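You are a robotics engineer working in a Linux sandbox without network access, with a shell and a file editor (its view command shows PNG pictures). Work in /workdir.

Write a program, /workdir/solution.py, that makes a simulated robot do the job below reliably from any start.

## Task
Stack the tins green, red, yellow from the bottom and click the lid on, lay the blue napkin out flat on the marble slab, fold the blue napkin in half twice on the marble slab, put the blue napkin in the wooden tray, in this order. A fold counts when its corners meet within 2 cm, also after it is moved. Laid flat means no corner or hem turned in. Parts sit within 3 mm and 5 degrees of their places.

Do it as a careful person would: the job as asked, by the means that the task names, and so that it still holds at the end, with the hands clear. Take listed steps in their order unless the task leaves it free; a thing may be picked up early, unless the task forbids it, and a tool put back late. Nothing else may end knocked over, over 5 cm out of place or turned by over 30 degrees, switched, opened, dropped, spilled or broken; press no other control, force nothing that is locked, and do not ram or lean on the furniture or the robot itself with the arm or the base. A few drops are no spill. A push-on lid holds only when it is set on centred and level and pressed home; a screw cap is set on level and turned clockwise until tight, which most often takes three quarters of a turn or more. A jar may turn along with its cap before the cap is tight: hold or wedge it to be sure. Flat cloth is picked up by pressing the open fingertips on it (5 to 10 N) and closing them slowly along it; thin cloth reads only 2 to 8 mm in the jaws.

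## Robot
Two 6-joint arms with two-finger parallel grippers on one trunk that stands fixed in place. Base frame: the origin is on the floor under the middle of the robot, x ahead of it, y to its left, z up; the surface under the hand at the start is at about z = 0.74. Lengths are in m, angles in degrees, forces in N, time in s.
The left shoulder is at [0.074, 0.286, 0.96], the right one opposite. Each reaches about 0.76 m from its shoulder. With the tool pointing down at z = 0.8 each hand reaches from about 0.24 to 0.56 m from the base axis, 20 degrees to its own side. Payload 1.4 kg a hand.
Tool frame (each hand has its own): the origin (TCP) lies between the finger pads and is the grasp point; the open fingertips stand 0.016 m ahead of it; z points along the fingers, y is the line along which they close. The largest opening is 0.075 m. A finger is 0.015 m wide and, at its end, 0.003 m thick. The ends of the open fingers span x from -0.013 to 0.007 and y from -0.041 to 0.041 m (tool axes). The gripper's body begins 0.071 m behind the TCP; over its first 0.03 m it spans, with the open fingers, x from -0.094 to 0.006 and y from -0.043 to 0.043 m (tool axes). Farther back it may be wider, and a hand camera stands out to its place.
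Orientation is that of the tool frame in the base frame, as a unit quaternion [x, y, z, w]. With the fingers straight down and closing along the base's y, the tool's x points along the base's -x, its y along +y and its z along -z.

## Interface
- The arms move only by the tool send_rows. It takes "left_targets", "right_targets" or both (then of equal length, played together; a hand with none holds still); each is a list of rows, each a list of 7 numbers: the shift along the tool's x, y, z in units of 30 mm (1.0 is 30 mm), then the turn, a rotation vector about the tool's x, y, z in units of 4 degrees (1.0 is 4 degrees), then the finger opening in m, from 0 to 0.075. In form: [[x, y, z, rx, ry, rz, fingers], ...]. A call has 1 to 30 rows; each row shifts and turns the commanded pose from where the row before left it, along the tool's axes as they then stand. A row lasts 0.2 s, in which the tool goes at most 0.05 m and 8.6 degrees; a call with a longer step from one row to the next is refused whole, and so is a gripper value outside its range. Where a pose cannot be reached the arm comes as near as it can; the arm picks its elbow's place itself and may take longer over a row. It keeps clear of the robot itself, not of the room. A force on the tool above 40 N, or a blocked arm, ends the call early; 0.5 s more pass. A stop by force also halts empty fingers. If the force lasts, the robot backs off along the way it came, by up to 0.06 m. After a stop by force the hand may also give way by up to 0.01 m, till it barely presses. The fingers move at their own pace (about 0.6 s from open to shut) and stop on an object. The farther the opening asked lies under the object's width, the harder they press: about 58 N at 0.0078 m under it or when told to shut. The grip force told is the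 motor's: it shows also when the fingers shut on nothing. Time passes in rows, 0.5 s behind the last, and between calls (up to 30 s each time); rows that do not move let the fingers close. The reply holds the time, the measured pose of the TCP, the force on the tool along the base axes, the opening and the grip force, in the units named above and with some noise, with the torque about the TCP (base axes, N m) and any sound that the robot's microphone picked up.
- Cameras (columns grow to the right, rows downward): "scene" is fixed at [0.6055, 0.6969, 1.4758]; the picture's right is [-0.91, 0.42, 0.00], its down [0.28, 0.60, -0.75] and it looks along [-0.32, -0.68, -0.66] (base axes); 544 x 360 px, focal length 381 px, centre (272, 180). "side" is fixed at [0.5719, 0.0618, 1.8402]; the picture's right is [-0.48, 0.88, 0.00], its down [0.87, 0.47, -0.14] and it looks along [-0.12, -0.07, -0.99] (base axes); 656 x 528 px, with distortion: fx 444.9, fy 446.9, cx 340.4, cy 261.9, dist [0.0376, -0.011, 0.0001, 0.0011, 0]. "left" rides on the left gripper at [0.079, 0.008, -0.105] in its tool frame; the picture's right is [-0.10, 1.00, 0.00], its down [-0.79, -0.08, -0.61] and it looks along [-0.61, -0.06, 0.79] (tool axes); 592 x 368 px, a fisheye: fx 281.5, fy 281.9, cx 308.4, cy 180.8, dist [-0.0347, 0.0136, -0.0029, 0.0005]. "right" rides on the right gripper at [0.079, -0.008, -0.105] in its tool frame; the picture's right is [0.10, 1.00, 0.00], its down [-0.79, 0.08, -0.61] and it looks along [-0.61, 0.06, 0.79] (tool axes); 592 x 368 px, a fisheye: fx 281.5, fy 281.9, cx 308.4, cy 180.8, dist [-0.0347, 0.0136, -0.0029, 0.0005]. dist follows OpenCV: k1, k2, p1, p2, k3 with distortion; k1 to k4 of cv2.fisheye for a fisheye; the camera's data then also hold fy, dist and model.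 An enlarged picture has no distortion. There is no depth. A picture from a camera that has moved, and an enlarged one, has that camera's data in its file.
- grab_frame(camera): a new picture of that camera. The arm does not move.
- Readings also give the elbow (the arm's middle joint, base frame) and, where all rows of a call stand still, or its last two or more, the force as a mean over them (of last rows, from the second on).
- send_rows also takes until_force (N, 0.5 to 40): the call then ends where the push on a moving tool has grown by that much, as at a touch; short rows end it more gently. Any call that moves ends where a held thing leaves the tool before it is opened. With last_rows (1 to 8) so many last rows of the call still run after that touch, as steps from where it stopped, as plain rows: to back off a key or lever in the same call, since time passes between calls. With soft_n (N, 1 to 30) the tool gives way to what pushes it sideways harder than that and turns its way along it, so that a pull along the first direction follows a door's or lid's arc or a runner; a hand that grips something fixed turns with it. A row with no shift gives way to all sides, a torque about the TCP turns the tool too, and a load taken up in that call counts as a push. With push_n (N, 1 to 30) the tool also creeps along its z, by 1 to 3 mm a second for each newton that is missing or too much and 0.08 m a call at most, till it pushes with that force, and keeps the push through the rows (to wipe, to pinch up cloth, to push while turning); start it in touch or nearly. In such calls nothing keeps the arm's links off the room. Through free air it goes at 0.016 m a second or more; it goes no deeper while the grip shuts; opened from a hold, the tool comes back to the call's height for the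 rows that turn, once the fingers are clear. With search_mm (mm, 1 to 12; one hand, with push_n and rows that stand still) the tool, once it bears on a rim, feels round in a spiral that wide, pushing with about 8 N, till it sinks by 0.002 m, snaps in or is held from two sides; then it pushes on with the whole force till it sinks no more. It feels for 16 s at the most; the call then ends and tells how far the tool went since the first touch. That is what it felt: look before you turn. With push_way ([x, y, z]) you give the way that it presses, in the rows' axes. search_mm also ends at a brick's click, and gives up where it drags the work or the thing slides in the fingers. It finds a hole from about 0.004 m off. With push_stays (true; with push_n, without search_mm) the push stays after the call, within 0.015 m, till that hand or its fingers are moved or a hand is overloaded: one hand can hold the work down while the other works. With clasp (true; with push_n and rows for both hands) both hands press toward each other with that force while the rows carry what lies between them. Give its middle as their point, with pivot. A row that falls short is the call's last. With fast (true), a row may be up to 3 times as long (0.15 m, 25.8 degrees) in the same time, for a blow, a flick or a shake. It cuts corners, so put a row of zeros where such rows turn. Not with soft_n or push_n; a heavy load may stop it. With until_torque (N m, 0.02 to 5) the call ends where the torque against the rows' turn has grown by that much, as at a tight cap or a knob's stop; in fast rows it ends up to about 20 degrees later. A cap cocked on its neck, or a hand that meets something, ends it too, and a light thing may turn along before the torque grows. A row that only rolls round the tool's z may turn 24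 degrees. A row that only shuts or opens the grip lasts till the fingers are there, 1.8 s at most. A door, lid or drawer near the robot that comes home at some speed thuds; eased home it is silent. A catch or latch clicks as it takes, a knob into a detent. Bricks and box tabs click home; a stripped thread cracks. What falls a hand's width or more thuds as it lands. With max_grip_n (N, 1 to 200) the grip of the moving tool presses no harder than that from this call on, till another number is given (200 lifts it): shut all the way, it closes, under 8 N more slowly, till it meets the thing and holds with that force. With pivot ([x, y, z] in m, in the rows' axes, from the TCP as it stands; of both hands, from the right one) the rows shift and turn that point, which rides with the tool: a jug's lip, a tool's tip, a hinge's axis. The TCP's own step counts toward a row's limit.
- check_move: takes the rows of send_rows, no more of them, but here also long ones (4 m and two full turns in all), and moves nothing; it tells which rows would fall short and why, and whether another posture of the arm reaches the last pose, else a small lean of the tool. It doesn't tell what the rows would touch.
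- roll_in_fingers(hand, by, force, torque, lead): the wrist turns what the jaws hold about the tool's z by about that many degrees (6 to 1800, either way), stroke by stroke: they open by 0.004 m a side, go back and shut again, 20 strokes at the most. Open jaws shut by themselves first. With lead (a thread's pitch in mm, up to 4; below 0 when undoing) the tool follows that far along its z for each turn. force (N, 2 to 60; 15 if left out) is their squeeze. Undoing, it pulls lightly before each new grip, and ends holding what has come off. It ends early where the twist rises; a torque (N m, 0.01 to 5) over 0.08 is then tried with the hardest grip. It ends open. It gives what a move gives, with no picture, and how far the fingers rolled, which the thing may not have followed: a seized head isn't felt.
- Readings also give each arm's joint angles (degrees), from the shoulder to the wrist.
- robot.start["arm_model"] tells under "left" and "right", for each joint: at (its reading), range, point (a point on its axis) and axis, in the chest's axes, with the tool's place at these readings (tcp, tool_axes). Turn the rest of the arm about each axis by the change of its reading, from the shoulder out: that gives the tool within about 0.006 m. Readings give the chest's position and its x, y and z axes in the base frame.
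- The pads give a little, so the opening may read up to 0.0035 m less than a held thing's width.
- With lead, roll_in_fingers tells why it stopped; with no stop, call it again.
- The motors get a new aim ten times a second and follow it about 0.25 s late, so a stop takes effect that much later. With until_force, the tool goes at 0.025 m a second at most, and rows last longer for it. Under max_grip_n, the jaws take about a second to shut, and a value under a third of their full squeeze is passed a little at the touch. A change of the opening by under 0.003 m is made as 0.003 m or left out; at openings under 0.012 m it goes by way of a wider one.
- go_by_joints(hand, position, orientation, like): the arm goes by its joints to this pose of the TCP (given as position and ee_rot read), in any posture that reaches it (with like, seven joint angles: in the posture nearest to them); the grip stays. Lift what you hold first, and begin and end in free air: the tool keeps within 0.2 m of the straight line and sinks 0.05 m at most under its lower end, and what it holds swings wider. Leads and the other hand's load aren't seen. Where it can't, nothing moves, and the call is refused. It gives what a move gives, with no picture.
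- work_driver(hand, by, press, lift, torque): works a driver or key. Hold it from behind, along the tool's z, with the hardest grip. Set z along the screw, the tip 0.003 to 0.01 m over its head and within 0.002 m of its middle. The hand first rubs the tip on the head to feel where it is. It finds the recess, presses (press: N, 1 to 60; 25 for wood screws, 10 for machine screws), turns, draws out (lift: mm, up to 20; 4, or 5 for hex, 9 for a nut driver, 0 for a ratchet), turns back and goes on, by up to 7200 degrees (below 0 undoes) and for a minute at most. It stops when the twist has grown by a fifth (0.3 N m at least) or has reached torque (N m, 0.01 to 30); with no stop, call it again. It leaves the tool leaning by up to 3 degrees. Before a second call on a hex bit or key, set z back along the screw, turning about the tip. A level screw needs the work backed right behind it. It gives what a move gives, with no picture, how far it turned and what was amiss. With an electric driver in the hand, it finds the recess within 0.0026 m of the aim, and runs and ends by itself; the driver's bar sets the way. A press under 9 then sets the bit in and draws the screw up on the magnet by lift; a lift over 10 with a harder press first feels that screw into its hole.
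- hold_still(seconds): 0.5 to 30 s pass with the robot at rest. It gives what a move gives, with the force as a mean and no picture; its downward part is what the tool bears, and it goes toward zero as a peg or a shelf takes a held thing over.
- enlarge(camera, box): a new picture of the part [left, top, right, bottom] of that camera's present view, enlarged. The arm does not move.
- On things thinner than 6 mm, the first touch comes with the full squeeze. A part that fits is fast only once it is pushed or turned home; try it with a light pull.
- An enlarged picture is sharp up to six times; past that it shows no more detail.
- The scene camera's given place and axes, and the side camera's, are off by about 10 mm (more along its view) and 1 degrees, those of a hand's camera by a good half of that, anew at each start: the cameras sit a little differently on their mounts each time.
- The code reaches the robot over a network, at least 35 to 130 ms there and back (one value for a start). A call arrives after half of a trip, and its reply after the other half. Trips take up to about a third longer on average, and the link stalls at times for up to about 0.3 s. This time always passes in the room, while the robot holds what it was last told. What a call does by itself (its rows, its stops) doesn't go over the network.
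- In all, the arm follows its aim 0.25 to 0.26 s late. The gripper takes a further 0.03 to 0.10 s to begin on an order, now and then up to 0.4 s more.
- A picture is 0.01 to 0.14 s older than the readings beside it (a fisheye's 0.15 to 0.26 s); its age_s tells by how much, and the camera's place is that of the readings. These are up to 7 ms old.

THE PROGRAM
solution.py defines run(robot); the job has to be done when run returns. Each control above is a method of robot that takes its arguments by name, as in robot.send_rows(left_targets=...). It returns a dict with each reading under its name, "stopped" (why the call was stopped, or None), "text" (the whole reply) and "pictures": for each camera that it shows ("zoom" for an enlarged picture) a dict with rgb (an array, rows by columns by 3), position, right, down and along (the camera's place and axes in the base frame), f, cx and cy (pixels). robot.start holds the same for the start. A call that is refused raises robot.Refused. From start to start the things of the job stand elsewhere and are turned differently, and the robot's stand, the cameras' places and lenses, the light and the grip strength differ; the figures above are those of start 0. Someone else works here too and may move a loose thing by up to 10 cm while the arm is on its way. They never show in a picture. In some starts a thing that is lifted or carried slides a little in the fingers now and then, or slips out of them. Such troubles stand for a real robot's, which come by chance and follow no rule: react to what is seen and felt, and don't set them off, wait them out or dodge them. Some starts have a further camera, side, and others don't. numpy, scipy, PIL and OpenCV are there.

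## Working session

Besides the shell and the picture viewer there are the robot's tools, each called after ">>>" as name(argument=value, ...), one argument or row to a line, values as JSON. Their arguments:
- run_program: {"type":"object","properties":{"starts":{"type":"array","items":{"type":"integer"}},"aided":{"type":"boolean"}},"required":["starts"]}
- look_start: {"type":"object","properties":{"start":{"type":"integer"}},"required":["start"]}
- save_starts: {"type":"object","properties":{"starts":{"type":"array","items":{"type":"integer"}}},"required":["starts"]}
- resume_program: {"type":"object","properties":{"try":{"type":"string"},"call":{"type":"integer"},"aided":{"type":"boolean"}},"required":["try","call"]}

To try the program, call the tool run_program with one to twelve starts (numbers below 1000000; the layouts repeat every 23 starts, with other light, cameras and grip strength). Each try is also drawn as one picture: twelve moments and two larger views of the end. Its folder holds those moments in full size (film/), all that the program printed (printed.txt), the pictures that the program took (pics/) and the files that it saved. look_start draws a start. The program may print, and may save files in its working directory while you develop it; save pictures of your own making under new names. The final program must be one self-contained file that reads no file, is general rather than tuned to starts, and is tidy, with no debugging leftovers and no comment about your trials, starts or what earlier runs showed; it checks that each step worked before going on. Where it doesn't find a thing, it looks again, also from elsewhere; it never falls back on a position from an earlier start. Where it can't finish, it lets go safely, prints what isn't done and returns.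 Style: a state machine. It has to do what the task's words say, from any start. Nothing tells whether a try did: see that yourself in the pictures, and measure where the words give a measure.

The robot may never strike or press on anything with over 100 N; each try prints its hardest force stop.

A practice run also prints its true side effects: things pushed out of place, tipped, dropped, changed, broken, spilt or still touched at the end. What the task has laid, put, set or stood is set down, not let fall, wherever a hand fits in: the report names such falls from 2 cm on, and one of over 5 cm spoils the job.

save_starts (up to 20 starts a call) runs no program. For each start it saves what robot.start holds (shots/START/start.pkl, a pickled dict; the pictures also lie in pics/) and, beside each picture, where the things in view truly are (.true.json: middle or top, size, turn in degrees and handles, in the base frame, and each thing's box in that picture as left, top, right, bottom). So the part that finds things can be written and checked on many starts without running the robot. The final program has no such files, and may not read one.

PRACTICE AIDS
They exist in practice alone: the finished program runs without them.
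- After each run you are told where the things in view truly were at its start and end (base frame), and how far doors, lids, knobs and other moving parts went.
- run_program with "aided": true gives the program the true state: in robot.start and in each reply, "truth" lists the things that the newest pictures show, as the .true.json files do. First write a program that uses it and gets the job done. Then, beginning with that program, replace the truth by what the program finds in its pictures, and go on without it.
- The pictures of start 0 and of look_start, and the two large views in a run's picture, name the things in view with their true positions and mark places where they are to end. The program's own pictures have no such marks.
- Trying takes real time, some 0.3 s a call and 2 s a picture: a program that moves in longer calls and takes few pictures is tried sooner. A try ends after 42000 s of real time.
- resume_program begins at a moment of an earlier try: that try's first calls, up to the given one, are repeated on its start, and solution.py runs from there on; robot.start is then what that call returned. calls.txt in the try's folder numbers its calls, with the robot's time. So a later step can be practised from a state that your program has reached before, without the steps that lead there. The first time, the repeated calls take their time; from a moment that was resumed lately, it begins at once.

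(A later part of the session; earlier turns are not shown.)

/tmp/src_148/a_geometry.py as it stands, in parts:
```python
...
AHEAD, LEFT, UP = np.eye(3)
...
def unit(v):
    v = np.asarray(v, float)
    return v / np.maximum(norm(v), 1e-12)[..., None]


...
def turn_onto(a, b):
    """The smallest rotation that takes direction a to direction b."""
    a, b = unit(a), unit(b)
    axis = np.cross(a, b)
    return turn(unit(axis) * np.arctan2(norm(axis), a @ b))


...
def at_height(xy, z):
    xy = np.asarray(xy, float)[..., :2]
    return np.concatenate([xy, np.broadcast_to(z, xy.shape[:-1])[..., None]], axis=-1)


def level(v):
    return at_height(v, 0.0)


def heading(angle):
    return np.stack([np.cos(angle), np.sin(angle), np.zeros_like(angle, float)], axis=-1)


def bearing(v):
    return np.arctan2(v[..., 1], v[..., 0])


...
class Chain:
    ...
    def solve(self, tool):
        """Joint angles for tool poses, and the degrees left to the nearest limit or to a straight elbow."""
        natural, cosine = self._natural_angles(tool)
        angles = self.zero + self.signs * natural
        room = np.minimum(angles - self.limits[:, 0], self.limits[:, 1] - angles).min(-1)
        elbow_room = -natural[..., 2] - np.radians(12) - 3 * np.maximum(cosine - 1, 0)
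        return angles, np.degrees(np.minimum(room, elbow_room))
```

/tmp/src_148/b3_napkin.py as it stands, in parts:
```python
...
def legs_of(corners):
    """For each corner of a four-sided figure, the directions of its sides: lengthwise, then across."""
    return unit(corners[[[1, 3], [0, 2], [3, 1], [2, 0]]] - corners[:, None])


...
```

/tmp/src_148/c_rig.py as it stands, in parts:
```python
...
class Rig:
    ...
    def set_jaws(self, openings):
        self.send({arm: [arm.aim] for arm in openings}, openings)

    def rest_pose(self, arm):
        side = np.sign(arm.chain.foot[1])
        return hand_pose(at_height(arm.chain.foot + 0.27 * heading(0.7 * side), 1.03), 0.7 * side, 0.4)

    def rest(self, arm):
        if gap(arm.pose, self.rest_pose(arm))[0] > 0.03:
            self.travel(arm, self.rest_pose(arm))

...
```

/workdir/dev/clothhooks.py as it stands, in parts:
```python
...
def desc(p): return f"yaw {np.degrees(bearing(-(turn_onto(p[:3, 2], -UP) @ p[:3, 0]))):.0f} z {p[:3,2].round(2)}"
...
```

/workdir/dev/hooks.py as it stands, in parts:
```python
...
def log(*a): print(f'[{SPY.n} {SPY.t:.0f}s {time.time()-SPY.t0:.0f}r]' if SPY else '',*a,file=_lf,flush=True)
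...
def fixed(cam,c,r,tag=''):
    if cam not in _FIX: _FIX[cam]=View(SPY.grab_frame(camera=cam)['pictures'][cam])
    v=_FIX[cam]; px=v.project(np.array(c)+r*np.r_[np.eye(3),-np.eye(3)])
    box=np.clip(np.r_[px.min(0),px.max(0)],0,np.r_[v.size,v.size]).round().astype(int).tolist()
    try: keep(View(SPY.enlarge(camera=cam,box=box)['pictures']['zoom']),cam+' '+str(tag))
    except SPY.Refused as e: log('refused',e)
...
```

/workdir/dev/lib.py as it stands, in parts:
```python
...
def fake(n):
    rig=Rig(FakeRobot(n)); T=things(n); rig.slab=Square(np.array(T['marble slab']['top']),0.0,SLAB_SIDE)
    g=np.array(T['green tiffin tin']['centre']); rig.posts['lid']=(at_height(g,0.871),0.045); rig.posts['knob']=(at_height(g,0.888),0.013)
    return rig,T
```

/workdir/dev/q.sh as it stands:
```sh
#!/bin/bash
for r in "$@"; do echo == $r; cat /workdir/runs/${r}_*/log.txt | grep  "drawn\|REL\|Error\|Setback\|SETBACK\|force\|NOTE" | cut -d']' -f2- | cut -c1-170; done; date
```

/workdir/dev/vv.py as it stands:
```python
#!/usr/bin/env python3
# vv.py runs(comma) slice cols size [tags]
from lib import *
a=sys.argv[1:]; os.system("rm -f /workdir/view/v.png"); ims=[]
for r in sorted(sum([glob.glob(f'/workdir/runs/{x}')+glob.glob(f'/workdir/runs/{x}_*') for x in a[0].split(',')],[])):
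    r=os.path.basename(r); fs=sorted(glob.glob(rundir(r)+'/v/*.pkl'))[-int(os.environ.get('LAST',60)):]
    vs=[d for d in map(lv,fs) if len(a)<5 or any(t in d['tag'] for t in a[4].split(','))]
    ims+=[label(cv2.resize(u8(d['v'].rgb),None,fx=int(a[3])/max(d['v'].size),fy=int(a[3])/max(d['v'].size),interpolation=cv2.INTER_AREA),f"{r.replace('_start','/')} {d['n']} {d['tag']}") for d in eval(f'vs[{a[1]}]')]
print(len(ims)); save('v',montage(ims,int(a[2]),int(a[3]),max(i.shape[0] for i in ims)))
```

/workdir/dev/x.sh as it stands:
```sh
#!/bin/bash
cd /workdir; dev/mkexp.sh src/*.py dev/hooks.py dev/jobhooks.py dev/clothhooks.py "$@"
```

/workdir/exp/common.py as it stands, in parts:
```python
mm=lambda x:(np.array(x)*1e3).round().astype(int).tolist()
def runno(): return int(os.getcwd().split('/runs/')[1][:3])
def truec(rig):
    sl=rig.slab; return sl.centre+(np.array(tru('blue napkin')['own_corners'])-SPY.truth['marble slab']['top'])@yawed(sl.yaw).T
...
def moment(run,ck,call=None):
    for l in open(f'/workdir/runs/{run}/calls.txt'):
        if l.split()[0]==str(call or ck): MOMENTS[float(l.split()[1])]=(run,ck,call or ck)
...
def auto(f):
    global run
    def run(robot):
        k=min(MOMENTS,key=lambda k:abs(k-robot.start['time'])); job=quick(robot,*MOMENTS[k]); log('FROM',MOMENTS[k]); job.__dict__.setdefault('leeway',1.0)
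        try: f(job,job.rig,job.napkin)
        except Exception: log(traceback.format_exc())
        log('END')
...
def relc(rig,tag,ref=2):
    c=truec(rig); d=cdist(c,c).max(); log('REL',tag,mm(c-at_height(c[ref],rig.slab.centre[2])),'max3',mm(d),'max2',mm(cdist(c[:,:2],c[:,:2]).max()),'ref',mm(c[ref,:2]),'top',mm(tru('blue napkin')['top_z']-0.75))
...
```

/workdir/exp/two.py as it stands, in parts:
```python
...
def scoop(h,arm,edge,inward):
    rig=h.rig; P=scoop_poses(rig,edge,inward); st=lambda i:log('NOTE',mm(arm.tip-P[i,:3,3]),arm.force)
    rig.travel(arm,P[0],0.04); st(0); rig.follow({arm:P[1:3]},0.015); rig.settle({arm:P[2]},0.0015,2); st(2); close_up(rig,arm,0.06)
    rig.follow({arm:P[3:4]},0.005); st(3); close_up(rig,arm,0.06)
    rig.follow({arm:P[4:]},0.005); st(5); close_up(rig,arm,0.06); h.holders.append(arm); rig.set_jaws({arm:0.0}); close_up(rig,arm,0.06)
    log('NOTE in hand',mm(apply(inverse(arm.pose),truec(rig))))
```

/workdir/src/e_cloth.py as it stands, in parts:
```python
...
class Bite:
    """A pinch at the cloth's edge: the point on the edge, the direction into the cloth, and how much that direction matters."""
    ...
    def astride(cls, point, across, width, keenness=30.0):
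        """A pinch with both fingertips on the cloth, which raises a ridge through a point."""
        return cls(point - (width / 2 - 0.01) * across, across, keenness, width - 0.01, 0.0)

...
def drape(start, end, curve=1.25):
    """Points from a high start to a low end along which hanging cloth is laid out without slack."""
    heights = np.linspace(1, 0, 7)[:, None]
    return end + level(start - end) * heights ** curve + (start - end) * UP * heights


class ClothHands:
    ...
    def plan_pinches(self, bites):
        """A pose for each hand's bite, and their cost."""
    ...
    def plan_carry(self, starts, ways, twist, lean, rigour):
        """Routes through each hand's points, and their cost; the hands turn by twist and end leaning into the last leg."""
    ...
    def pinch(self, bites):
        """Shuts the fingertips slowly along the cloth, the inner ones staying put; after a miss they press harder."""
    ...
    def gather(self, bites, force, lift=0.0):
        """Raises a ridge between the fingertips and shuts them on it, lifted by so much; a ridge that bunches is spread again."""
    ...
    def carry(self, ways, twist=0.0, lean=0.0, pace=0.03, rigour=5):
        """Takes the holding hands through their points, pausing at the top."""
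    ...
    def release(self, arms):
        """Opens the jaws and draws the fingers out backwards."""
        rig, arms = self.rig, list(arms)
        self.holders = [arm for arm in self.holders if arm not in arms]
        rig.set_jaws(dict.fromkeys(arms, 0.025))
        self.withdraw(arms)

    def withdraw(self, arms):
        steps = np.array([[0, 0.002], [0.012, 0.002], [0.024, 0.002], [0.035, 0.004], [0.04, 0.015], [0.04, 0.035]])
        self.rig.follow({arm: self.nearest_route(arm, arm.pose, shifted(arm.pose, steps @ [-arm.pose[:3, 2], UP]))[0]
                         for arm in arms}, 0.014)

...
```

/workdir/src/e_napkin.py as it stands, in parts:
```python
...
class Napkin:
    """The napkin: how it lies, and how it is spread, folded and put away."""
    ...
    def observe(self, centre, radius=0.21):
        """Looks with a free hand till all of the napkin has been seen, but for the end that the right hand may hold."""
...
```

```bash
cd /workdir && cat src/a_geometry.py | head -150; cat src/b3_napkin.py
```

```text
"""Stacks and closes a tiffin, then spreads a napkin, folds it twice and puts it in the tray.

Everything is measured with the hand cameras. The marble slab serves as the target against
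which the arms are calibrated, and as the reference in every later picture.
"""
import collections
import contextlib
import functools
import itertools
from dataclasses import dataclass

import cv2
import numpy as np
from scipy import ndimage
from scipy.optimize import least_squares
from scipy.spatial.distance import cdist
from scipy.spatial.transform import Rotation

HANDS = ("left", "right")
AHEAD, LEFT, UP = np.eye(3)
FINGERS_DOWN = np.diag([-1.0, 1.0, -1.0])

TABLE_HEIGHT = 0.74
SLAB_SIDE, SLAB_THICKNESS = 0.37, 0.01
MARBLE_TINT = np.array([1.06, 1.0, 0.87])

# A tin is placed by the middle line of its bead, the lid by its outer edge.
RIM_RADIUS, RIM_HEIGHT, BEAD_RADIUS = 0.0428, 0.0445, 0.00175
LID_RADIUS, LID_HEIGHT, KNOB_HEIGHT = 0.045, 0.0065, 0.0215
TIN_PITCH, LID_PITCH = 0.04, 0.002
SCAN_STEP = 0.00025

NAPKIN_SIDE, FOLD_TOLERANCE = 0.31, 0.013
TRAY_SIDE, TRAY_WALL, TRAY_FLOOR, TRAY_HEIGHT = 0.215, 0.005, 0.005, 0.022

JAW_OPEN = 0.075
TIP_AHEAD = 0.016
JOINT_STIFFNESS = np.array([75.0, 75.0, 75.0, 10.0, 10.0, 10.0])


class Setback(Exception):
    """A step did not work out; the job may look again and retry."""


# ---------------------------------------------------------------- geometry

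def norm(v):
    return np.linalg.norm(v, axis=-1)


def unit(v):
    v = np.asarray(v, float)
    return v / np.maximum(norm(v), 1e-12)[..., None]


def turn(rotvec):
    rotvec = np.array(rotvec, float)
    return Rotation.from_rotvec(rotvec.reshape(-1, 3)).as_matrix().reshape(rotvec.shape + (3,))


def rotvec_of(matrix):
    return Rotation.from_matrix(matrix).as_rotvec()


def turn_onto(a, b):
    """The smallest rotation that takes direction a to direction b."""
    a, b = unit(a), unit(b)
    axis = np.cross(a, b)
    return turn(unit(axis) * np.arctan2(norm(axis), a @ b))


def pose(axes, origin):
    origin = np.asarray(origin, float)
    result = np.zeros(np.broadcast_shapes(np.shape(axes)[:-2], origin.shape[:-1]) + (4, 4))
    result[..., :3, :3], result[..., :3, 3], result[..., 3, 3] = axes, origin, 1
    return result


def small_pose(six):
    return pose(turn(six[3:6]), six[:3])


def inverse(frame):
    back = np.swapaxes(frame[..., :3, :3], -1, -2)
    return pose(back, -(back @ frame[..., :3, 3:])[..., 0])


def apply(frame, points):
    """Points given in a frame, in its parent's axes; a stack of frames gives a stack of point lists."""
    origin = frame[:3, 3] if frame.ndim == 2 else frame[..., None, :3, 3]
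    return np.asarray(points, float) @ np.swapaxes(frame[..., :3, :3], -1, -2) + origin


def shifted(frame, shift):
    return pose(frame[..., :3, :3], frame[..., :3, 3] + shift)


def blend(a, b, shares):
    shares = np.asarray(shares)[..., None]
    axes = a[:3, :3] @ turn(shares * rotvec_of(a[:3, :3].T @ b[:3, :3]))
    return pose(axes, a[:3, 3] + shares * (b[:3, 3] - a[:3, 3]))


def gap(a, b):
    """Distance (m) and angle (degrees) between two poses."""
    step = inverse(a) @ b
    return norm(step[..., :3, 3]), np.degrees(norm(rotvec_of(step[..., :3, :3])))


def at_height(xy, z):
    xy = np.asarray(xy, float)[..., :2]
    return np.concatenate([xy, np.broadcast_to(z, xy.shape[:-1])[..., None]], axis=-1)


def level(v):
    return at_height(v, 0.0)


def heading(angle):
    return np.stack([np.cos(angle), np.sin(angle), np.zeros_like(angle, float)], axis=-1)


def bearing(v):
    return np.arctan2(v[..., 1], v[..., 0])


def wrap(angle, period=2 * np.pi):
    return (angle + period / 2) % period - period / 2


def yawed(angle):
    return turn(np.asarray(angle)[..., None] * UP)


def ring(centre, radius, count=12):
    return centre + radius * heading(np.arange(count) * 2 * np.pi / count)


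def disc(centre, radius):
    return np.concatenate([ring(centre, radius), ring(centre, 0.6 * radius, 8), ring(centre, 0.25 * radius, 4)])


def combinations(*ranges):
    return [axis.ravel() for axis in np.meshgrid(*ranges, indexing="ij")]


def hand_pose(tip, yaw, tilt, towards=None):
    """Fingers down at tip, the camera facing yaw, then tilted to point towards a bearing (yaw if none)."""
    axis = np.cross(heading(yaw if towards is None else towards), UP)
    return pose(turn(axis * np.asarray(tilt)[..., None]) @ yawed(yaw) @ FINGERS_DOWN, tip)


# ---------------------------------------------------------------- seeing the napkin and the tray

def looks_like_tray(rgb):
    red, green, blue = np.moveaxis(rgb, -1, 0)
    return (green - blue < 0.49 * (red - blue)) & (red > 1.25 * blue) & (green > 0.42 * red) & (red > 40)


def find_tray(view, around):
    """The tray's place near a point, on that level, and how well a reddish square fits there."""
    plan = Plan(around, 0.3, 0.002)
    rgb = view.sample(plan.points)
    napkin = morph(blueness(rgb) > 0.16, cv2.MORPH_CLOSE, 8)
    votes = np.where(looks_like_tray(rgb) | napkin, 1.0 - 0.3 * napkin, -1.0 * (looks_like_wood(rgb) | looks_like_marble(rgb)))
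    return best_square(plan, votes * view.shows(plan.points), TRAY_SIDE)


def blueness(rgb):
    return np.log((rgb[..., 2] + 12) / (rgb[..., 0] + 12))


def morph(mask, operation, radius):
    kernel = cv2.getStructuringElement(cv2.MORPH_ELLIPSE, (2 * radius + 1, 2 * radius + 1))
    return cv2.morphologyEx(mask.astype(np.uint8), operation, kernel) > 0


def weave_of(blue, mask):
    """The local direction of the check, as complex numbers with four times its bearing."""
    down, across = np.gradient(cv2.GaussianBlur(blue.astype(np.float32), (0, 0), 2))
    weights = np.hypot(down, across) * morph(mask, cv2.MORPH_ERODE, 4)
    angles = 4 * np.arctan2(down, across)
    real, imaginary, total = (cv2.GaussianBlur(weights * part, (0, 0), 14) for part in (np.cos(angles), np.sin(angles), 1))
    return (real + 1j * imaginary) / (total + 1e-4)


def fit_line(points, start, end, doubt=0.02):
    """Shifts the ends of a stretch sideways, by about doubt at most, onto the line that most of the points follow."""
    along = unit(level(end - start))
    across = np.cross(UP, along)
    shares = (points - start) @ along / norm(level(end - start))
    shifts = consensus(np.c_[1 - shares, shares], (points - start) @ across, np.ones(len(points)), np.full(2, doubt), 0.003)
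    return np.array([start, end]) + shifts[:, None] * across


def legs_of(corners):
    """For each corner of a four-sided figure, the directions of its sides: lengthwise, then across."""
    return unit(corners[[[1, 3], [0, 2], [3, 1], [2, 0]]] - corners[:, None])


class Cloth:
    """The napkin's silhouette on a plan with millimetre cells, pieced together from views."""

    def __init__(self, plan, views):
        self.plan, self.views = plan, views
        shown, blue, stripes = np.zeros((3, *plan.points.shape[:2]), bool)
        for view in views:
            rgb, fresh = view.sample(plan.points), view.shows(plan.points) & ~shown
            tint = cv2.GaussianBlur(blueness(rgb), (0, 0), 1)
            blue |= morph(fresh & (tint > 0.16) & (rgb[..., 2] > rgb[..., 0] + 14), cv2.MORPH_OPEN, 1)
            stripes |= fresh & (tint > -0.115) & (rgb[..., 0] < view.glare)
            shown |= fresh
        stripes = morph(stripes & morph(blue, cv2.MORPH_DILATE, 9), cv2.MORPH_OPEN, 2)
        labels, _ = ndimage.label(ndimage.binary_fill_holes(morph(blue | stripes, cv2.MORPH_CLOSE, 9)))
        self.mask = mask = (labels > 0) & (labels == np.bincount(labels.ravel(), blue.ravel()).argmax())
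        self.share = mask.sum() * (plan.cell / NAPKIN_SIDE) ** 2
        if self.share < 0.03:
            raise Setback("the napkin is not in sight")
        self.centre = plan.points[mask].mean(0)
        self.hidden = plan.points[morph(mask, cv2.MORPH_DILATE, 12) & ~shown][::40]
        columns, rows = cv2.findContours(mask.astype(np.uint8), cv2.RETR_EXTERNAL, cv2.CHAIN_APPROX_NONE)[0][0][::3, 0].T
        border, weave = plan.points[rows, columns], weave_of(blue, mask)[rows, columns]
        inward = unit(np.cross(np.roll(border, -6, 0) - np.roll(border, 6, 0), UP))
        behind, ahead = (unit(level(np.roll(border, steps, 0) - border)) for steps in (12, -12))
        hemness, *leg_fits = (np.real(weave * np.exp(-4j * bearing(way))) for way in (inward, behind, ahead))
        cornerness = np.maximum(np.min(leg_fits, axis=0), 0) * np.cross(behind, ahead)[:, 2]
        in_view = morph(shown, cv2.MORPH_ERODE, 6)[rows, columns]
        if in_view.sum() < 20:
            raise Setback("the napkin's edge is not in sight")
        self.outline, self.inward, self.hemness, self.cornerness = (part[in_view] for part in (border, inward, hemness, cornerness))

    def near_hem(self):
        """The right and left end of the longest straight hem that faces the robot."""
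        facing = (self.inward[:, 0] > 0.6) & (self.hemness > 0.2)
        if facing.sum() >= 20:
            points = self.outline[facing]
            start, end = fit_line(points, *(np.median(points, 0) + [[0, -0.15, 0], [0, 0.15, 0]]), 0.08)
            along = unit(end - start)
            places, offsets = np.array([along, np.cross(along, UP)]) @ (self.outline - start).T
            hem = places[facing & (np.abs(offsets) < 0.012) & (np.abs(self.inward @ along) < 0.4)]
            if len(hem) >= 20:
                places = places[(np.abs(offsets) < 0.015) & (places > hem.min() - 0.025) & (places < hem.max() + 0.025)]
                return start + np.array([[places.min()], [places.max()]]) * along
        return np.array([self.centre, self.centre])

    def box(self):
        """The corners of the smallest rectangle round the outline: near right, far right, far left, near left."""
        box = self.plan.place(cv2.boxPoints(cv2.minAreaRect(self.plan.cells(self.outline).astype(np.float32))))
        return at_height(box[np.argsort(bearing(box - box.mean(0)))], self.centre[2])

    def corners(self):
        """The corners of the best four-sided figure, in the same order."""
        lines = []
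        for start, end in zip(self.box, np.roll(self.box, -1, 0)):
            inward = np.cross(UP, unit(end - start))
            points = self.outline[(self.inward @ inward > 0.8) & ((self.outline - start) @ inward < 0.05)]
            lines.append(np.cross(*at_height(fit_line(points, start, end), 1.0)))
        crossings = np.cross(np.roll(lines, 1, 0), lines)
        crossings = at_height(crossings / crossings[:, 2:], self.centre[2])
        return np.array([self.sharpen(*corner) for corner in zip(crossings, legs_of(crossings))])

    def sharpen(self, corner, legs):
        """Moves a corner to where the stretches of the outline next to it would meet."""
        for _ in range(2):
            places = ((self.outline - corner) @ np.linalg.pinv(legs)).T
            beside = (np.abs(places) < 0.015) & (np.abs(places[::-1] - 0.025) < 0.011)
            corner = corner + (np.array([np.median(np.r_[off[near], 0]) for off, near in zip(places, beside)]) + 0.0007) @ legs
        return corner

    def gaps(self, points):
        """How far points lie from the outline."""
        return cdist(points[:, :2], self.outline[:, :2]).min(1)


class Swatch:
    """The look of the napkin at one of its corners, by which that corner is found again."""

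    def __init__(self, views, corner, legs):
        self.tints = self.sample(views, corner, legs, -15, 48)

    @staticmethod
    def sample(views, corner, legs, first, last):
        """The tints on a millimetre grid along a corner's legs."""
        points = corner + np.dstack(np.meshgrid(*[np.arange(first, last) / 1000] * 2)) @ legs
        tints = np.select([view.shows(points) for view in views], [blueness(view.sample(points)) for view in views])
        return cv2.GaussianBlur(np.clip(tints, -0.18, 0.3).astype(np.float32), (0, 0), 1.5)

    def find(self, views, guess, legs, reach, margin):
        """The corner's place within reach (mm) of a guess, and how well it fits; margin (mm) is the bare ground round it."""
        area = self.sample(views, guess, legs, -margin - reach, 48 + reach)
        fits = cv2.matchTemplate(area, self.tints[15 - margin:, 15 - margin:], cv2.TM_CCOEFF_NORMED)
        _, fit, _, cell = cv2.minMaxLoc(fits)
        return guess + (np.array(cell) - reach) / 1000 @ legs, fit
```

```bash
cd /workdir && cat > exp/k.py <<'EOF'
moment('163_start15',343); moment('140_start15',329)
def f(job,rig,n):
    r=runno(); h=n.hands; c=n.cloth.corners; sl=rig.slab.centre; L,R=rig.arms
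    G=legs_of(c); rig.rest(L); mid=c[:2].mean(0)
    if r==168: scoop(h,R,mid,G[1][1])
    elif r==169:
        scoop(h,R,c[1]+0.02*G[1][0],G[1][1]); h.pinch({L:Bite(c[0]+0.034*G[0][1],unit([1,0.3]@G[0]),5.0,0.022,np.radians(6))})
    else: h.pinch({R:Bite(mid,G[1][1],20.0,0.03,np.radians(5))})
    e=np.array([0.37,sl[1]-0.165,sl[2]]); arms=list(h.holders)
    side={a:level(a.tip-mid-0.02*LEFT) for a in arms}; log('NOTE',[mm(s) for s in side.values()])
    def shot(t,z=0,rr=0.15): fixed('scene',e+[0,0.07,z],rr,t); relc(rig,t,2); log('NOTE',[(mm(a.tip-e),desc(a.pose)) for a in arms])
    def go(way,lean=0,pace=0.03): h.carry({a:e+side[a]*[1,0,0]+np.array(way)@[LEFT,UP]-UP*(0.012 if a is L else 0)*(np.array(way)[:,1:]>0.03) for a in arms},0.0,lean,pace,30)
    go([[0.01,0.05],[0.03,0.15],[0.02,0.26],[-0.02,0.335]],0.5 if r<170 else 0); shot('hang',0.17,0.2)
    go([[0.02,0.29],[0.075,0.255],[0.12,0.215],[0.15,0.17],[0.15,0.14]]); shot('half',0.06)
    go([[0.125,0.115],[0.085,0.08]],0.3,0.02); shot('over',0.03,0.12)
    t=truec(rig); low=t[t[:,2].argsort()[:2]].mean(0); log('NOTE low',mm(low-e)); e[1]=low[1]; e[0]=low[0]-0.078
    go([[0.045,0.045],[0.015,0.012]],0.3,0.015); shot('down',0,0.11)
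    if r<170:
        h.holders=[]; rig.set_jaws(dict.fromkeys(arms,0.014)); h.withdraw(arms)
    else: h.release(arms)
    for a in arms: rig.rest(a)
    shot('released',0,0.11)
auto(f)
EOF
dev/x.sh exp/common.py exp/two.py exp/k.py
```

```text
(no output)
```

>>> resume_program(
  try="163_start15",
  call=343,
  aided=true,
)

```text
start 15: the program ran to its end; ended at 525 s after 32 calls; force stops 0; side effects: none; picture: runs/168_start15/film.png
truly, at the start (base frame, m): green tiffin tin middle [0.295, 0.54, 0.763], turned -90.0 degrees; red tiffin tin middle [0.307, 0.056, 0.763], turned -113.0 degrees; yellow tiffin tin middle [0.277, 0.66, 0.763], turned 119.0 degrees; tiffin lid middle [0.272, -0.083, 0.754], turned 131.0 degrees; blue napkin middle [0.556, 0.024, 0.76], its own corners [[0.559, 0.053, 0.741], [0.631, -0.002, 0.742], [0.59, 0.061, 0.778], [0.464, 0.024, 0.741]], 21% lying open; marble slab top [0.41, 0.29, 0.75], turned -90.0 degrees; lunch tray top [0.468, 0.6, 0.745], turned -89.0 degrees; wooden tray middle [0.468, 0.6, 0.751], turned -89.0 degrees
truly, at the end (base frame, m): green tiffin tin middle [0.295, 0.54, 0.763], turned -90.0 degrees; red tiffin tin middle [0.295, 0.541, 0.803], turned -43.0 degrees; yellow tiffin tin middle [0.295, 0.542, 0.843], turned 121.0 degrees; tiffin lid middle [0.295, 0.542, 0.874], turned -148.0 degrees; blue napkin middle [0.368, 0.208, 0.758], its own corners [[0.387, 0.156, 0.751], [0.456, 0.188, 0.756], [0.43, 0.176, 0.761], [0.332, 0.16, 0.775]], 29% lying open; marble slab top [0.41, 0.29, 0.75], turned -90.0 degrees; lunch tray top [0.468, 0.6, 0.745], turned -89.0 degrees; wooden tray middle [0.468, 0.6, 0.751], turned -89.0 degrees
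```

>>> resume_program(
  try="163_start15",
  call=343,
  aided=true,
)

```text
start 15: the program ran to its end; ended at 542 s after 39 calls; force stops 0; side effects: none; picture: runs/169_start15/film.png
truly, at the start (base frame, m): green tiffin tin middle [0.295, 0.54, 0.763], turned -90.0 degrees; red tiffin tin middle [0.307, 0.056, 0.763], turned -113.0 degrees; yellow tiffin tin middle [0.277, 0.66, 0.763], turned 119.0 degrees; tiffin lid middle [0.272, -0.083, 0.754], turned 131.0 degrees; blue napkin middle [0.556, 0.024, 0.76], its own corners [[0.559, 0.053, 0.741], [0.631, -0.002, 0.742], [0.59, 0.061, 0.778], [0.464, 0.024, 0.741]], 21% lying open; marble slab top [0.41, 0.29, 0.75], turned -90.0 degrees; lunch tray top [0.468, 0.6, 0.745], turned -89.0 degrees; wooden tray middle [0.468, 0.6, 0.751], turned -89.0 degrees
truly, at the end (base frame, m): green tiffin tin middle [0.295, 0.54, 0.763], turned -90.0 degrees; red tiffin tin middle [0.295, 0.541, 0.803], turned -43.0 degrees; yellow tiffin tin middle [0.295, 0.542, 0.843], turned 121.0 degrees; tiffin lid middle [0.295, 0.542, 0.874], turned -148.0 degrees; blue napkin middle [0.351, 0.235, 0.756], its own corners [[0.406, 0.148, 0.751], [0.427, 0.185, 0.752], [0.421, 0.163, 0.751], [0.42, 0.163, 0.751]], 25% lying open; marble slab top [0.41, 0.29, 0.75], turned -90.0 degrees; lunch tray top [0.468, 0.6, 0.745], turned -89.0 degrees; wooden tray middle [0.468, 0.6, 0.751], turned -89.0 degrees
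```

>>> resume_program(
  try="140_start15",
  call=329,
  aided=true,
)

```text
start 15: the program ran to its end; ended at 498 s after 25 calls; force stops 0; side effects: none; picture: runs/170_start15/film.png
truly, at the start (base frame, m): green tiffin tin middle [0.295, 0.54, 0.763], turned -90.0 degrees; red tiffin tin middle [0.307, 0.056, 0.763], turned -113.0 degrees; yellow tiffin tin middle [0.277, 0.66, 0.763], turned 119.0 degrees; tiffin lid middle [0.272, -0.083, 0.754], turned 131.0 degrees; blue napkin middle [0.556, 0.024, 0.76], its own corners [[0.559, 0.053, 0.741], [0.631, -0.002, 0.742], [0.59, 0.061, 0.778], [0.464, 0.024, 0.741]], 21% lying open; marble slab top [0.41, 0.29, 0.75], turned -90.0 degrees; lunch tray top [0.468, 0.6, 0.745], turned -89.0 degrees; wooden tray middle [0.468, 0.6, 0.751], turned -89.0 degrees
truly, at the end (base frame, m): green tiffin tin middle [0.295, 0.54, 0.763], turned -90.0 degrees; red tiffin tin middle [0.295, 0.541, 0.803], turned -43.0 degrees; yellow tiffin tin middle [0.295, 0.542, 0.843], turned 121.0 degrees; tiffin lid middle [0.295, 0.542, 0.874], turned -148.0 degrees; blue napkin middle [0.337, 0.167, 0.762], its own corners [[0.403, 0.136, 0.751], [0.373, 0.077, 0.741], [0.378, 0.127, 0.773], [0.353, 0.199, 0.751]], 21% lying open; marble slab top [0.41, 0.29, 0.75], turned -90.0 degrees; lunch tray top [0.468, 0.6, 0.745], turned -89.0 degrees; wooden tray middle [0.468, 0.6, 0.751], turned -89.0 degrees
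```

```bash
cd /workdir/dev && ./q.sh 168 169 170; python3 vv.py 168,169,170 : 5 380 scene
```

```text
== 168
 NOTE [8, 0, 5] [-0.9  1.5  3. ]
 NOTE [1, 1, 1] [ 2.2 -0.2 -2.7]
 NOTE [7, 0, 6] [-2.3 -2.3  0.8]
 NOTE [5, -2, 2] [-1.3  0.  -0.5]
 NOTE in hand [[-63, 110, 262], [-68, 109, 259], [-60, -32, -14], [-65, -34, -10]]
 NOTE [[8, 9, 0]]
 REL hang [[-39, 88, 1], [-8, 41, 30], [0, 0, 297], [-115, 24, 127]] max3 311 max2 117 ref [423, 73] top 335
 NOTE [([12, -17, 335], 'yaw -3 z [0.05 1.   0.  ]')]
 REL half [[-33, -67, 1], [35, -36, 6], [0, 0, 117], [-87, -55, 33]] max3 138 max2 123 ref [421, 226] top 145
 NOTE [([17, 148, 145], 'yaw -3 z [ 0.05  1.   -0.01]')]
 REL over [[-43, -34, 1], [25, -2, 6], [0, 0, 41], [-99, -22, 31]] max3 128 max2 126 ref [431, 192] top 83
 NOTE [([14, 86, 81], 'yaw -3 z [ 0.06  0.99 -0.16]')]
 NOTE low [52, 47, 4]
 REL down [[-43, -20, 1], [26, 12, 6], [0, 0, 10], [-97, -13, 26]] max3 127 max2 126 ref [431, 178] top 37
 NOTE [([15, 15, 12], 'yaw -11 z [ 0.15  0.7  -0.69]')]
 REL released [[-43, -20, 1], [26, 12, 6], [0, 0, 11], [-98, -16, 25]] max3 129 max2 127 ref [431, 178] top 35
 NOTE [([-75, -645, 282], 'yaw -41 z [ 0.31 -0.25 -0.92]')]
== 169
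 NOTE [6, 0, 5] [-4.  -1.3  3.1]
 NOTE [1, 1, 0] [-0.1 -1.7  1. ]
 NOTE [7, -1, 6] [-2.7 -2.   2.6]
 NOTE [7, -1, 4] [-1.5 -0.4  0.7]
 NOTE in hand [[-5, 109, 260], [-11, 107, 257], [0, -1, -15], [1, -1, -14]]
   drawn [('left', 1.8, [16, 2, 4], 'yaw -75 z [ 0.18 -0.26 -0.95]')]
 NOTE [[66, 9, 0], [-55, 17, 0]]
 REL hang [[-28, -3, 44], [-23, 5, 56], [0, 0, 333], [-1, 2, 333]] max3 290 max2 28 ref [442, 94] top 341
 NOTE [([71, -19, 335], 'yaw -3 z [0.05 1.   0.01]'), ([-56, -19, 321], 'yaw -84 z [ 0.62  0.11 -0.78]')]
 REL half [[-35, -109, 2], [-14, -73, 5], [0, 0, 146], [-1, 2, 145]] max3 184 max2 116 ref [442, 260] top 152
 NOTE [([72, 149, 147], 'yaw -4 z [ 0.06  1.   -0.  ]'), ([-56, 151, 129], 'yaw -84 z [ 0.62  0.11 -0.78]')]
 REL over [[-31, -49, 2], [-10, -13, 5], [0, 0, 80], [0, 2, 79]] max3 97 max2 60 ref [438, 200] top 85
 NOTE [([72, 86, 79], 'yaw -3 z [ 0.07  0.98 -0.16]'), ([-55, 85, 66], 'yaw -93 z [ 0.62  0.22 -0.75]')]
 NOTE low [47, 42, 4]
 REL down [[-8, -23, 1], [12, 14, 6], [0, 0, 29], [-1, 1, 28]] max3 42 max2 42 ref [415, 173] top 30
 NOTE [([74, 14, 19], 'yaw -0 z [-0.06  0.72 -0.69]'), ([-53, 18, 13], 'yaw -109 z [ 0.26  0.32 -0.91]')]
 REL released [[-15, -15, 1], [6, 22, 2], [0, 0, 1], [-1, 0, 1]] max3 43 max2 43 ref [422, 165] top 29
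 NOTE [([-69, -643, 282], 'yaw -41 z [ 0.31 -0.25 -0.92]'), ([-70, 306, 277], 'yaw 40 z [ 0.3   0.26 -0.92]')]
== 170
   drawn [('right', 1.8, [4, 18, 3], 'yaw -2 z [ 0.3   0.07 -0.95]')]
 NOTE [[4, 8, 0]]
 REL hang [[-19, -6, 1], [-83, -91, 27], [0, 0, 298], [-35, -30, 135]] max3 298 max2 123 ref [423, 145] top 341
 NOTE [([9, -18, 334], 'yaw -9 z [ 0.42  0.45 -0.79]')]
 REL half [[-20, -182, 1], [-65, -225, -9], [0, 0, 116], [-37, -96, 2]] max3 265 max2 234 ref [422, 317] top 155
 NOTE [([12, 150, 149], 'yaw -12 z [ 0.44  0.61 -0.66]')]
 REL over [[-45, -81, 1], [-91, -124, -9], [0, 0, 56], [-62, 4, 1]] max3 167 max2 154 ref [447, 217] top 85
 NOTE [([10, 88, 80], 'yaw -13 z [ 0.45  0.65 -0.61]')]
 NOTE low [9, -13, -4]
 REL down [[29, 13, 0], [-5, -42, -9], [0, 0, 22], [-16, 80, 1]] max3 123 max2 122 ref [372, 124] top 44
 NOTE [([7, 18, 13], 'yaw -0 z [ 0.08  0.79 -0.61]')]
 REL released [[25, 9, 1], [-5, -50, -9], [0, 0, 23], [-25, 72, 1]] max3 124 max2 124 ref [379, 129] top 41
 NOTE [([-33, -585, 279], 'yaw -41 z [ 0.31 -0.25 -0.92]')]
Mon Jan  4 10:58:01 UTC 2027
15
```

View /workdir/view/v.png

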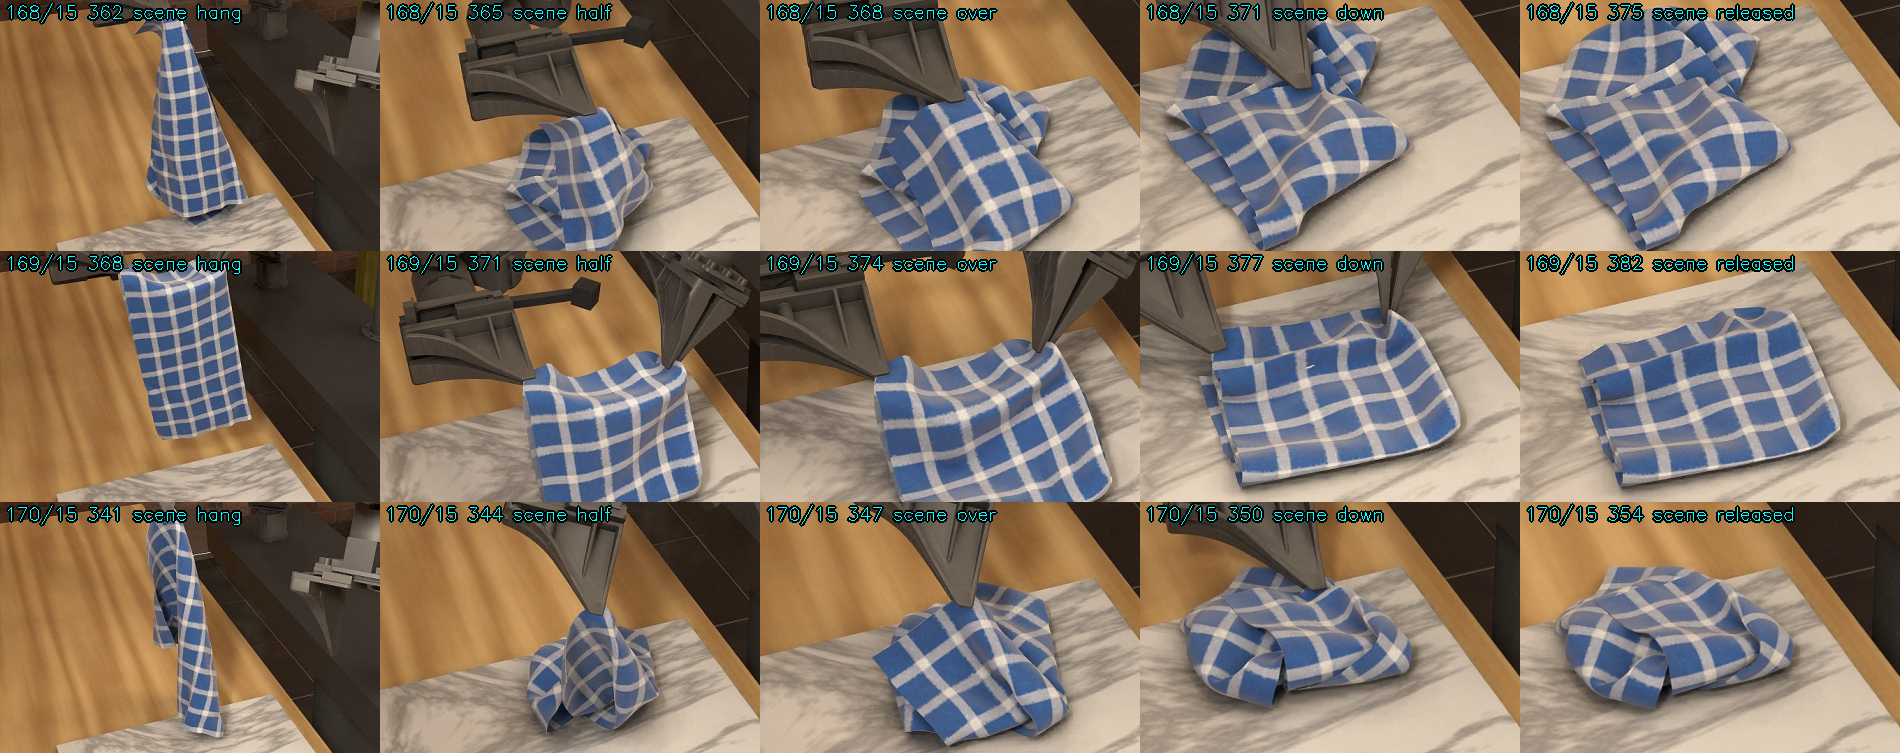

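```bash
cd /workdir/dev && cat t_f2.py t_f2b.py t_f2d.py lib.py | cut -c1-260; grep -l "fold_twice" ../runs/*/solution.py | head -3; for r in 122 126 130 134 138 142 146 150; do echo == $r; grep -A14 "def fold_twice" ../runs/${r}_*/solution.py | grep -o "hands.\(gather\|pinch\).*" | head -1 | cut -c1-170; done
```

```text
from lib import *
d=lambda p:f"{np.degrees(bearing(-(turn_onto(p[:3, 2], -UP) @ p[:3, 0]))):.0f}/{p[:3,2].round(1)}"
def dev(route,start):
    R=route[:,:3,:3]@start[:3,:3].T; e=R@AHEAD
    return np.degrees(np.arcsin(e[:,1])).round().astype(int).tolist(),np.degrees(np.arcsin(e[:,2])).round().astype(int).tolist()
for s in map(int,sys.argv[1:]):
    rig,T=fake(s); T.setdefault('wooden tray',dict(centre=[0,0])); n=Napkin(rig); h=n.hands
    for a in rig.arms: a.angles=a.aim=a.solve(rig.rest_pose(a))[0]
    sl=rig.slab.centre; p=n.lane; print(s,sl[:2],'tray',np.array(T['wooden tray']['centre'])[:2]-sl[:2],T['wooden tray'].get('turn',T['wooden tray'].get('yaw')),'stack',(rig.posts['lid'][0]-sl)[:2])
    for a in rig.arms:
        if a.distance(p)>0.56: continue
        poses,pc=h.plan_pinches({a:Bite.astride(p,LEFT,0.075)})
        r,c1=h.plan_carry(poses,{a:[p+0.05*UP,p+[0,-0.06,0.15],p+[0,-0.14,0.16]]},0,0,100)
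        r2,c2=h.plan_carry({a:r[a][-1]},{a:drape(p+[0,-0.14,0.14],p+[0,0.09,0.02],1.1)},0,0.7,100)
        print('  ',a.name,round(pc,1),d(poses[a]),round(c1,1),round(c2,1),*dev(np.r_[r[a],r2[a]][1::2],poses[a]),d(r2[a][-1]),flush=True)
from lib import *
d=lambda p:f"{np.degrees(bearing(-(turn_onto(p[:3, 2], -UP) @ p[:3, 0]))):.0f}/{p[:3,2].round(1)}"
for s in map(int,sys.argv[1:]):
    rig,T=fake(s); n=Napkin(rig); h=n.hands
    for a in rig.arms: a.angles=a.aim=a.solve(rig.rest_pose(a))[0]
    sl=rig.slab.centre; p=np.array([np.clip(0.40,sl[0]-0.025,sl[0]+0.025),np.clip(0,sl[1]-0.09,sl[1]+0.06),sl[2]]); print(s,sl[:2],p[:2])
    for way in (-1,1):
      for sp in (0.055,):
        sides={rig.left:sp*LEFT,rig.right:-sp*LEFT}
        bites={a:Bite(p-way*0.155*AHEAD+sd,way*AHEAD,10.0,later=lambda poses,yaws,sd=sd:10*np.maximum(0.35+poses[:,:3,2]@unit(sd),0)) for a,sd in sides.items()}
        poses,pc=h.plan_pinches(bites)
        if np.isinf(pc): print('  ',way,sp,'no pinch'); continue
        w=p+np.array([[-0.09,0.08],[0,0.14],[0.06,0.08],[0.125,0.012]])@[way*AHEAD,UP]
        r,c1=h.plan_carry(poses,{a:w+sd for a,sd in sides.items()},0,0.5,20)
        print('  ',way,sp,round(pc,1),*map(d,poses.values()),'|',round(c1,1),*[d(r[a][-1]) for a in sides],flush=True)
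from lib import *
exec(open('/workdir/exp/two.py').read())
mode=sys.argv[1]
for s in map(int,sys.argv[2:]):
    rig,T=fake(s); n=Napkin(rig); h=n.hands
    for a in rig.arms: a.angles=a.aim=a.solve(rig.rest_pose(a))[0]
    sl=rig.slab.centre
    if mode=='X':
        sg=1 if sl[1]>-0.03 else -1; K,E=rig.arms[::sg]; on=sg*LEFT; hem=-AHEAD; p=n.lane.copy(); p[1]=sg*np.clip(0.1,sg*sl[1]-0.07,sg*sl[1]+0.025)
    if mode=='W':
        K,E=rig.right,rig.left; on=heading(2.356); hem=heading(0.785); p=sl+np.clip([0.42,0.1,0]-sl,-0.035,0.035)*[1,1,0]
    if mode=='Y':
        K,E=rig.right,rig.left; on=heading(2.8); hem=heading(2.8-1.571); p=sl+np.clip([0.42,0.1,0]-sl,[-0.03,-0.06,0],[0.02,0.06,0])
    k,e=p-0.155*on-0.077*hem,p-0.155*on+0.077*hem
    d=lambda q:f"{np.degrees(yaw_of(q)):.0f}/{(np.array([on,hem])@q[:3,2]).round(1)}"
    bites=two_bites(K,E,k,e,on); poses,pc=h.plan_pinches(bites)
    if np.isinf(pc): print(s,'no pinch'); continue
    r,c1=two_plan(h,K,E,poses,bites,k+0.31*on,e+0.31*on,on)
    print(s,sl[:2],round(pc,1),*map(d,poses.values()),'|',round(c1,1),*[d(r[a][-1]) for a in bites],flush=True)
import sys,glob,pickle,os
sys.path.insert(0,'/workdir/dev')
from mont import *
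for _f in sorted(glob.glob('/workdir/src/*.py')): exec(compile(open(_f).read(),_f,'exec'))
np.set_printoptions(precision=4, suppress=True, linewidth=180)
def lv(f):
    d=pickle.load(open(f,'rb')); v=View.__new__(View); v.__dict__=d['view']; v.rgb=v.rgb.astype(np.float32); d['v']=v; v.__dict__.setdefault('glare',225)
    if 'slab' in d: d['slab']=Square(**d['slab'])
    return d
def rundir(r): return sorted(glob.glob(f'/workdir/runs/{r}')+glob.glob(f'/workdir/runs/{r}_*'))[0]
def views(r,lo=0,hi=99999): return [lv(f) for f in sorted(glob.glob(rundir(r)+'/v/*.pkl')) if lo<=int(os.path.basename(f)[:4])<=hi]
def u8(a): return np.ascontiguousarray(np.clip(a,0,255).astype(np.uint8))
def ck(run,n=None):
    class U(pickle.Unpickler):
        def persistent_load(s,name): return globals()[name]
    fs=sorted(glob.glob(rundir(run)+'/ck/*.pkl'))
    return U(open(fs[-1] if n is None else f'{rundir(run)}/ck/{n:04d}.pkl','rb')).load()
import json
def things(s): 
    T={}
    for f in glob.glob(f'/workdir/shots/{s}/pics/*.true.json'): T.update({t['name']:t for t in json.load(open(f))['things']})
    return T
class FakeRobot:
    def __init__(s,n): s.start=load(n)
def fake(n):
    rig=Rig(FakeRobot(n)); T=things(n); rig.slab=Square(np.array(T['marble slab']['top']),0.0,SLAB_SIDE)
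    g=np.array(T['green tiffin tin']['centre']); rig.posts['lid']=(at_height(g,0.871),0.045); rig.posts['knob']=(at_height(g,0.888),0.013)
    return rig,T
../runs/035_start1/solution.py
../runs/035_start11/solution.py
../runs/035_start17/solution.py
== 122
== 126
== 130
== 134
== 138
== 142
hands.pinch({arm: bite})
== 146
hands.pinch({arm: bite})
== 150
hands.pinch({arm: Bite.astride(middle, along, JAW_OPEN)}, 14)
```

```bash
cd /workdir/dev && cat > t_m2.py <<'EOF'
from lib import *
d=lambda p:f"{np.degrees(bearing(-(turn_onto(p[:3, 2], -UP) @ p[:3, 0]))):.0f}/{p[:3,2].round(1)}"
for s in map(int,sys.argv[1:]):
    rig,T=fake(s); n=Napkin(rig); h=n.hands
    for a in rig.arms: a.angles=a.aim=a.solve(rig.rest_pose(a))[0]
    sl=rig.slab.centre; p=np.array([np.clip(0.40,sl[0]-0.04,sl[0]+0.025),np.clip(0,sl[1]-0.08,sl[1]+0.08),sl[2]]); print(s,sl[:2],p[:2])
    for th in (0,-0.3) if sl[1]>0.1 else (0,):
        on=heading(th); ac=heading(th+np.pi/2)
        sides={rig.left:0.06*ac,rig.right:-0.06*ac}
        poses,pc=h.plan_pinches({a:Bite.astride(p+sd,on,0.05) for a,sd in sides.items()})
        if np.isinf(pc): print('  ',th,'no pinch'); continue
        for way in(1,-1):
            w=p+np.array([[0,0.05],[0.05,0.15],[0.14,0.16],[0.02,0.08],[-0.1,0.015]])@[way*on,UP]
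            r,c1=h.plan_carry(poses,{a:w+sd for a,sd in sides.items()},0,0.6,20)
            print('  ',th,way,round(pc,1),*map(d,poses.values()),'|',round(c1,1),*[d(r[a][r[a][:,2,3].argmax()]) for a in sides],'|',*[d(r[a][-1]) for a in sides],flush=True)
EOF
time python3 t_m2.py 15 7 1 17 9 2>&1 | tail -40
```

```text
15 [0.41 0.29] [0.4  0.21]
   0 1 0.9 -90/[ 0.  -0.6 -0.8] 90/[ 0.   0.6 -0.8] | 1.1 -97/[ 0.3 -0.6 -0.8] 97/[ 0.5  0.6 -0.6] | -97/[ 0.3 -0.6 -0.8] 97/[ 0.3  0.6 -0.8]
   0 -1 0.9 -90/[ 0.  -0.6 -0.8] 90/[ 0.   0.6 -0.8] | 1.3 -87/[-0.1 -0.6 -0.8] 87/[-0.1  0.6 -0.8] | -87/[-0.1 -0.6 -0.8] 92/[ 0.1  0.7 -0.7]
   -0.3 1 1.0 73/[-0.1 -0.3 -1. ] 73/[ 0.2  0.6 -0.8] | 1.0 76/[ 0.3 -0.4 -0.9] 80/[ 0.5  0.5 -0.8] | 69/[ 0.2 -0.4 -0.9] 80/[ 0.5  0.5 -0.8]
   -0.3 -1 1.0 73/[-0.1 -0.3 -1. ] 73/[ 0.2  0.6 -0.8] | 1.0 74/[-0.2 -0.3 -0.9] 70/[ 0.1  0.6 -0.8] | 81/[-0.2 -0.3 -0.9] 59/[-0.   0.7 -0.8]
7 [0.46 0.29] [0.42 0.21]
   0 1 0.9 -90/[ 0.  -0.6 -0.8] 90/[ 0.   0.6 -0.8] | 1.2 -97/[ 0.3 -0.6 -0.8] 97/[ 0.5  0.6 -0.6] | -97/[ 0.3 -0.6 -0.8] 97/[ 0.3  0.6 -0.8]
   0 -1 0.9 -90/[ 0.  -0.6 -0.8] 90/[ 0.   0.6 -0.8] | 1.5 -87/[-0.1 -0.6 -0.8] 87/[-0.1  0.6 -0.8] | -87/[-0.1 -0.6 -0.8] 85/[ 0.1  0.7 -0.7]
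   -0.3 1 1.0 73/[-0.1 -0.3 -1. ] 73/[ 0.2  0.6 -0.8] | 1.0 67/[ 0.4 -0.5 -0.8] 84/[ 0.6  0.4 -0.7] | 69/[ 0.2 -0.4 -0.9] 80/[ 0.5  0.5 -0.8]
   -0.3 -1 1.0 73/[-0.1 -0.3 -1. ] 73/[ 0.2  0.6 -0.8] | 1.2 74/[-0.2 -0.3 -0.9] 70/[ 0.1  0.6 -0.8] | 72/[-0.  -0.3 -0.9] 63/[ 0.1  0.6 -0.8]
1 [ 0.41 -0.01] [0.4 0. ]
   0 1 0.9 -90/[ 0.  -0.6 -0.8] 90/[ 0.   0.6 -0.8] | 2.1 -97/[ 0.3 -0.6 -0.8] 102/[ 0.5  0.6 -0.7] | -101/[-0.4 -0.4 -0.8] 97/[ 0.3  0.6 -0.8]
   0 -1 0.9 -90/[ 0.  -0.6 -0.8] 90/[ 0.   0.6 -0.8] | 1.1 -83/[-0.3 -0.6 -0.8] 87/[-0.1  0.6 -0.8] | -87/[-0.1 -0.6 -0.8] 87/[-0.1  0.6 -0.8]
17 [ 0.51 -0.11] [ 0.47 -0.03]
   0 1 1.9 -97/[-0.1 -0.6 -0.8] 90/[ 0.   0.6 -0.8] | 3.2 -109/[ 0.4 -0.6 -0.7] 102/[ 0.5  0.6 -0.7] | -122/[-0.5 -0.3 -0.8] 97/[ 0.3  0.6 -0.8]
   0 -1 1.9 -97/[-0.1 -0.6 -0.8] 90/[ 0.   0.6 -0.8] | 1.8 -95/[-0.2 -0.6 -0.8] 87/[-0.1  0.6 -0.8] | -101/[-0.  -0.7 -0.8] 80/[-0.   0.7 -0.7]
9 [ 0.36 -0.06] [0.385 0.   ]
   0 1 0.9 -90/[ 0.  -0.6 -0.8] 90/[ 0.   0.6 -0.8] | 1.8 -102/[ 0.5 -0.6 -0.7] 102/[ 0.5  0.6 -0.7] | -105/[-0.2 -0.4 -0.9] 97/[ 0.3  0.6 -0.8]
   0 -1 0.9 -90/[ 0.  -0.6 -0.8] 90/[ 0.   0.6 -0.8] | 1.1 -87/[-0.1 -0.6 -0.8] 87/[-0.1  0.6 -0.8] | -87/[-0.1 -0.6 -0.8] 87/[-0.1  0.6 -0.8]
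real	0m18.671s
user	0m17.573s
sys	0m0.799s
```

```bash
cd /workdir && cat > exp/k.py <<'EOF'
moment('162_start15',342); moment('165_start15',340)
def f(job,rig,n):
    r=runno(); h=n.hands; c=n.cloth.corners; sl=rig.slab.centre; L,R=rig.arms
    W,F={171:(0.05,10),172:(0.062,10),173:(0.042,12)}[r]
    mid=c.mean(0); on=unit(c[1]+c[2]-c[0]-c[3]); ac=np.cross(UP,on); log('NOTE',mm(c),mm(truec(rig)))
    sides={L:0.06*ac,R:-0.06*ac}
    def shot(t,p,rr=0.12): fixed('scene',p,rr,t); relc(rig,t,2); log('NOTE',[(desc(a.pose)) for a in rig.arms])
    h.gather({a:Bite.astride(mid+sd,on,W) for a,sd in sides.items()},F); shot('pinched',mid)
    top=mid+0.14*on+0.16*UP
    rise=np.array([at_height(0.6*mid+0.4*top,top[2]-0.01),top]); descent=drape(top-0.02*UP,mid-0.11*on+0.015*UP,1.1)
    h.carry({a:[a.tip+0.05*UP,*rise+1.03*sd] for a,sd in sides.items()},rigour=20); shot('hang',top-0.08*UP)
    h.carry({a:descent+1.03*sd for a,sd in sides.items()},0.0,0.6,rigour=20); shot('down',mid-0.04*on)
    h.release(sides)
    for a in rig.arms: rig.rest(a)
    shot('released',mid-0.04*on); n.observe(mid-0.04*on,0.13)
auto(f)
EOF
dev/x.sh exp/common.py exp/two.py exp/k.py
```

```text
(no output)
```

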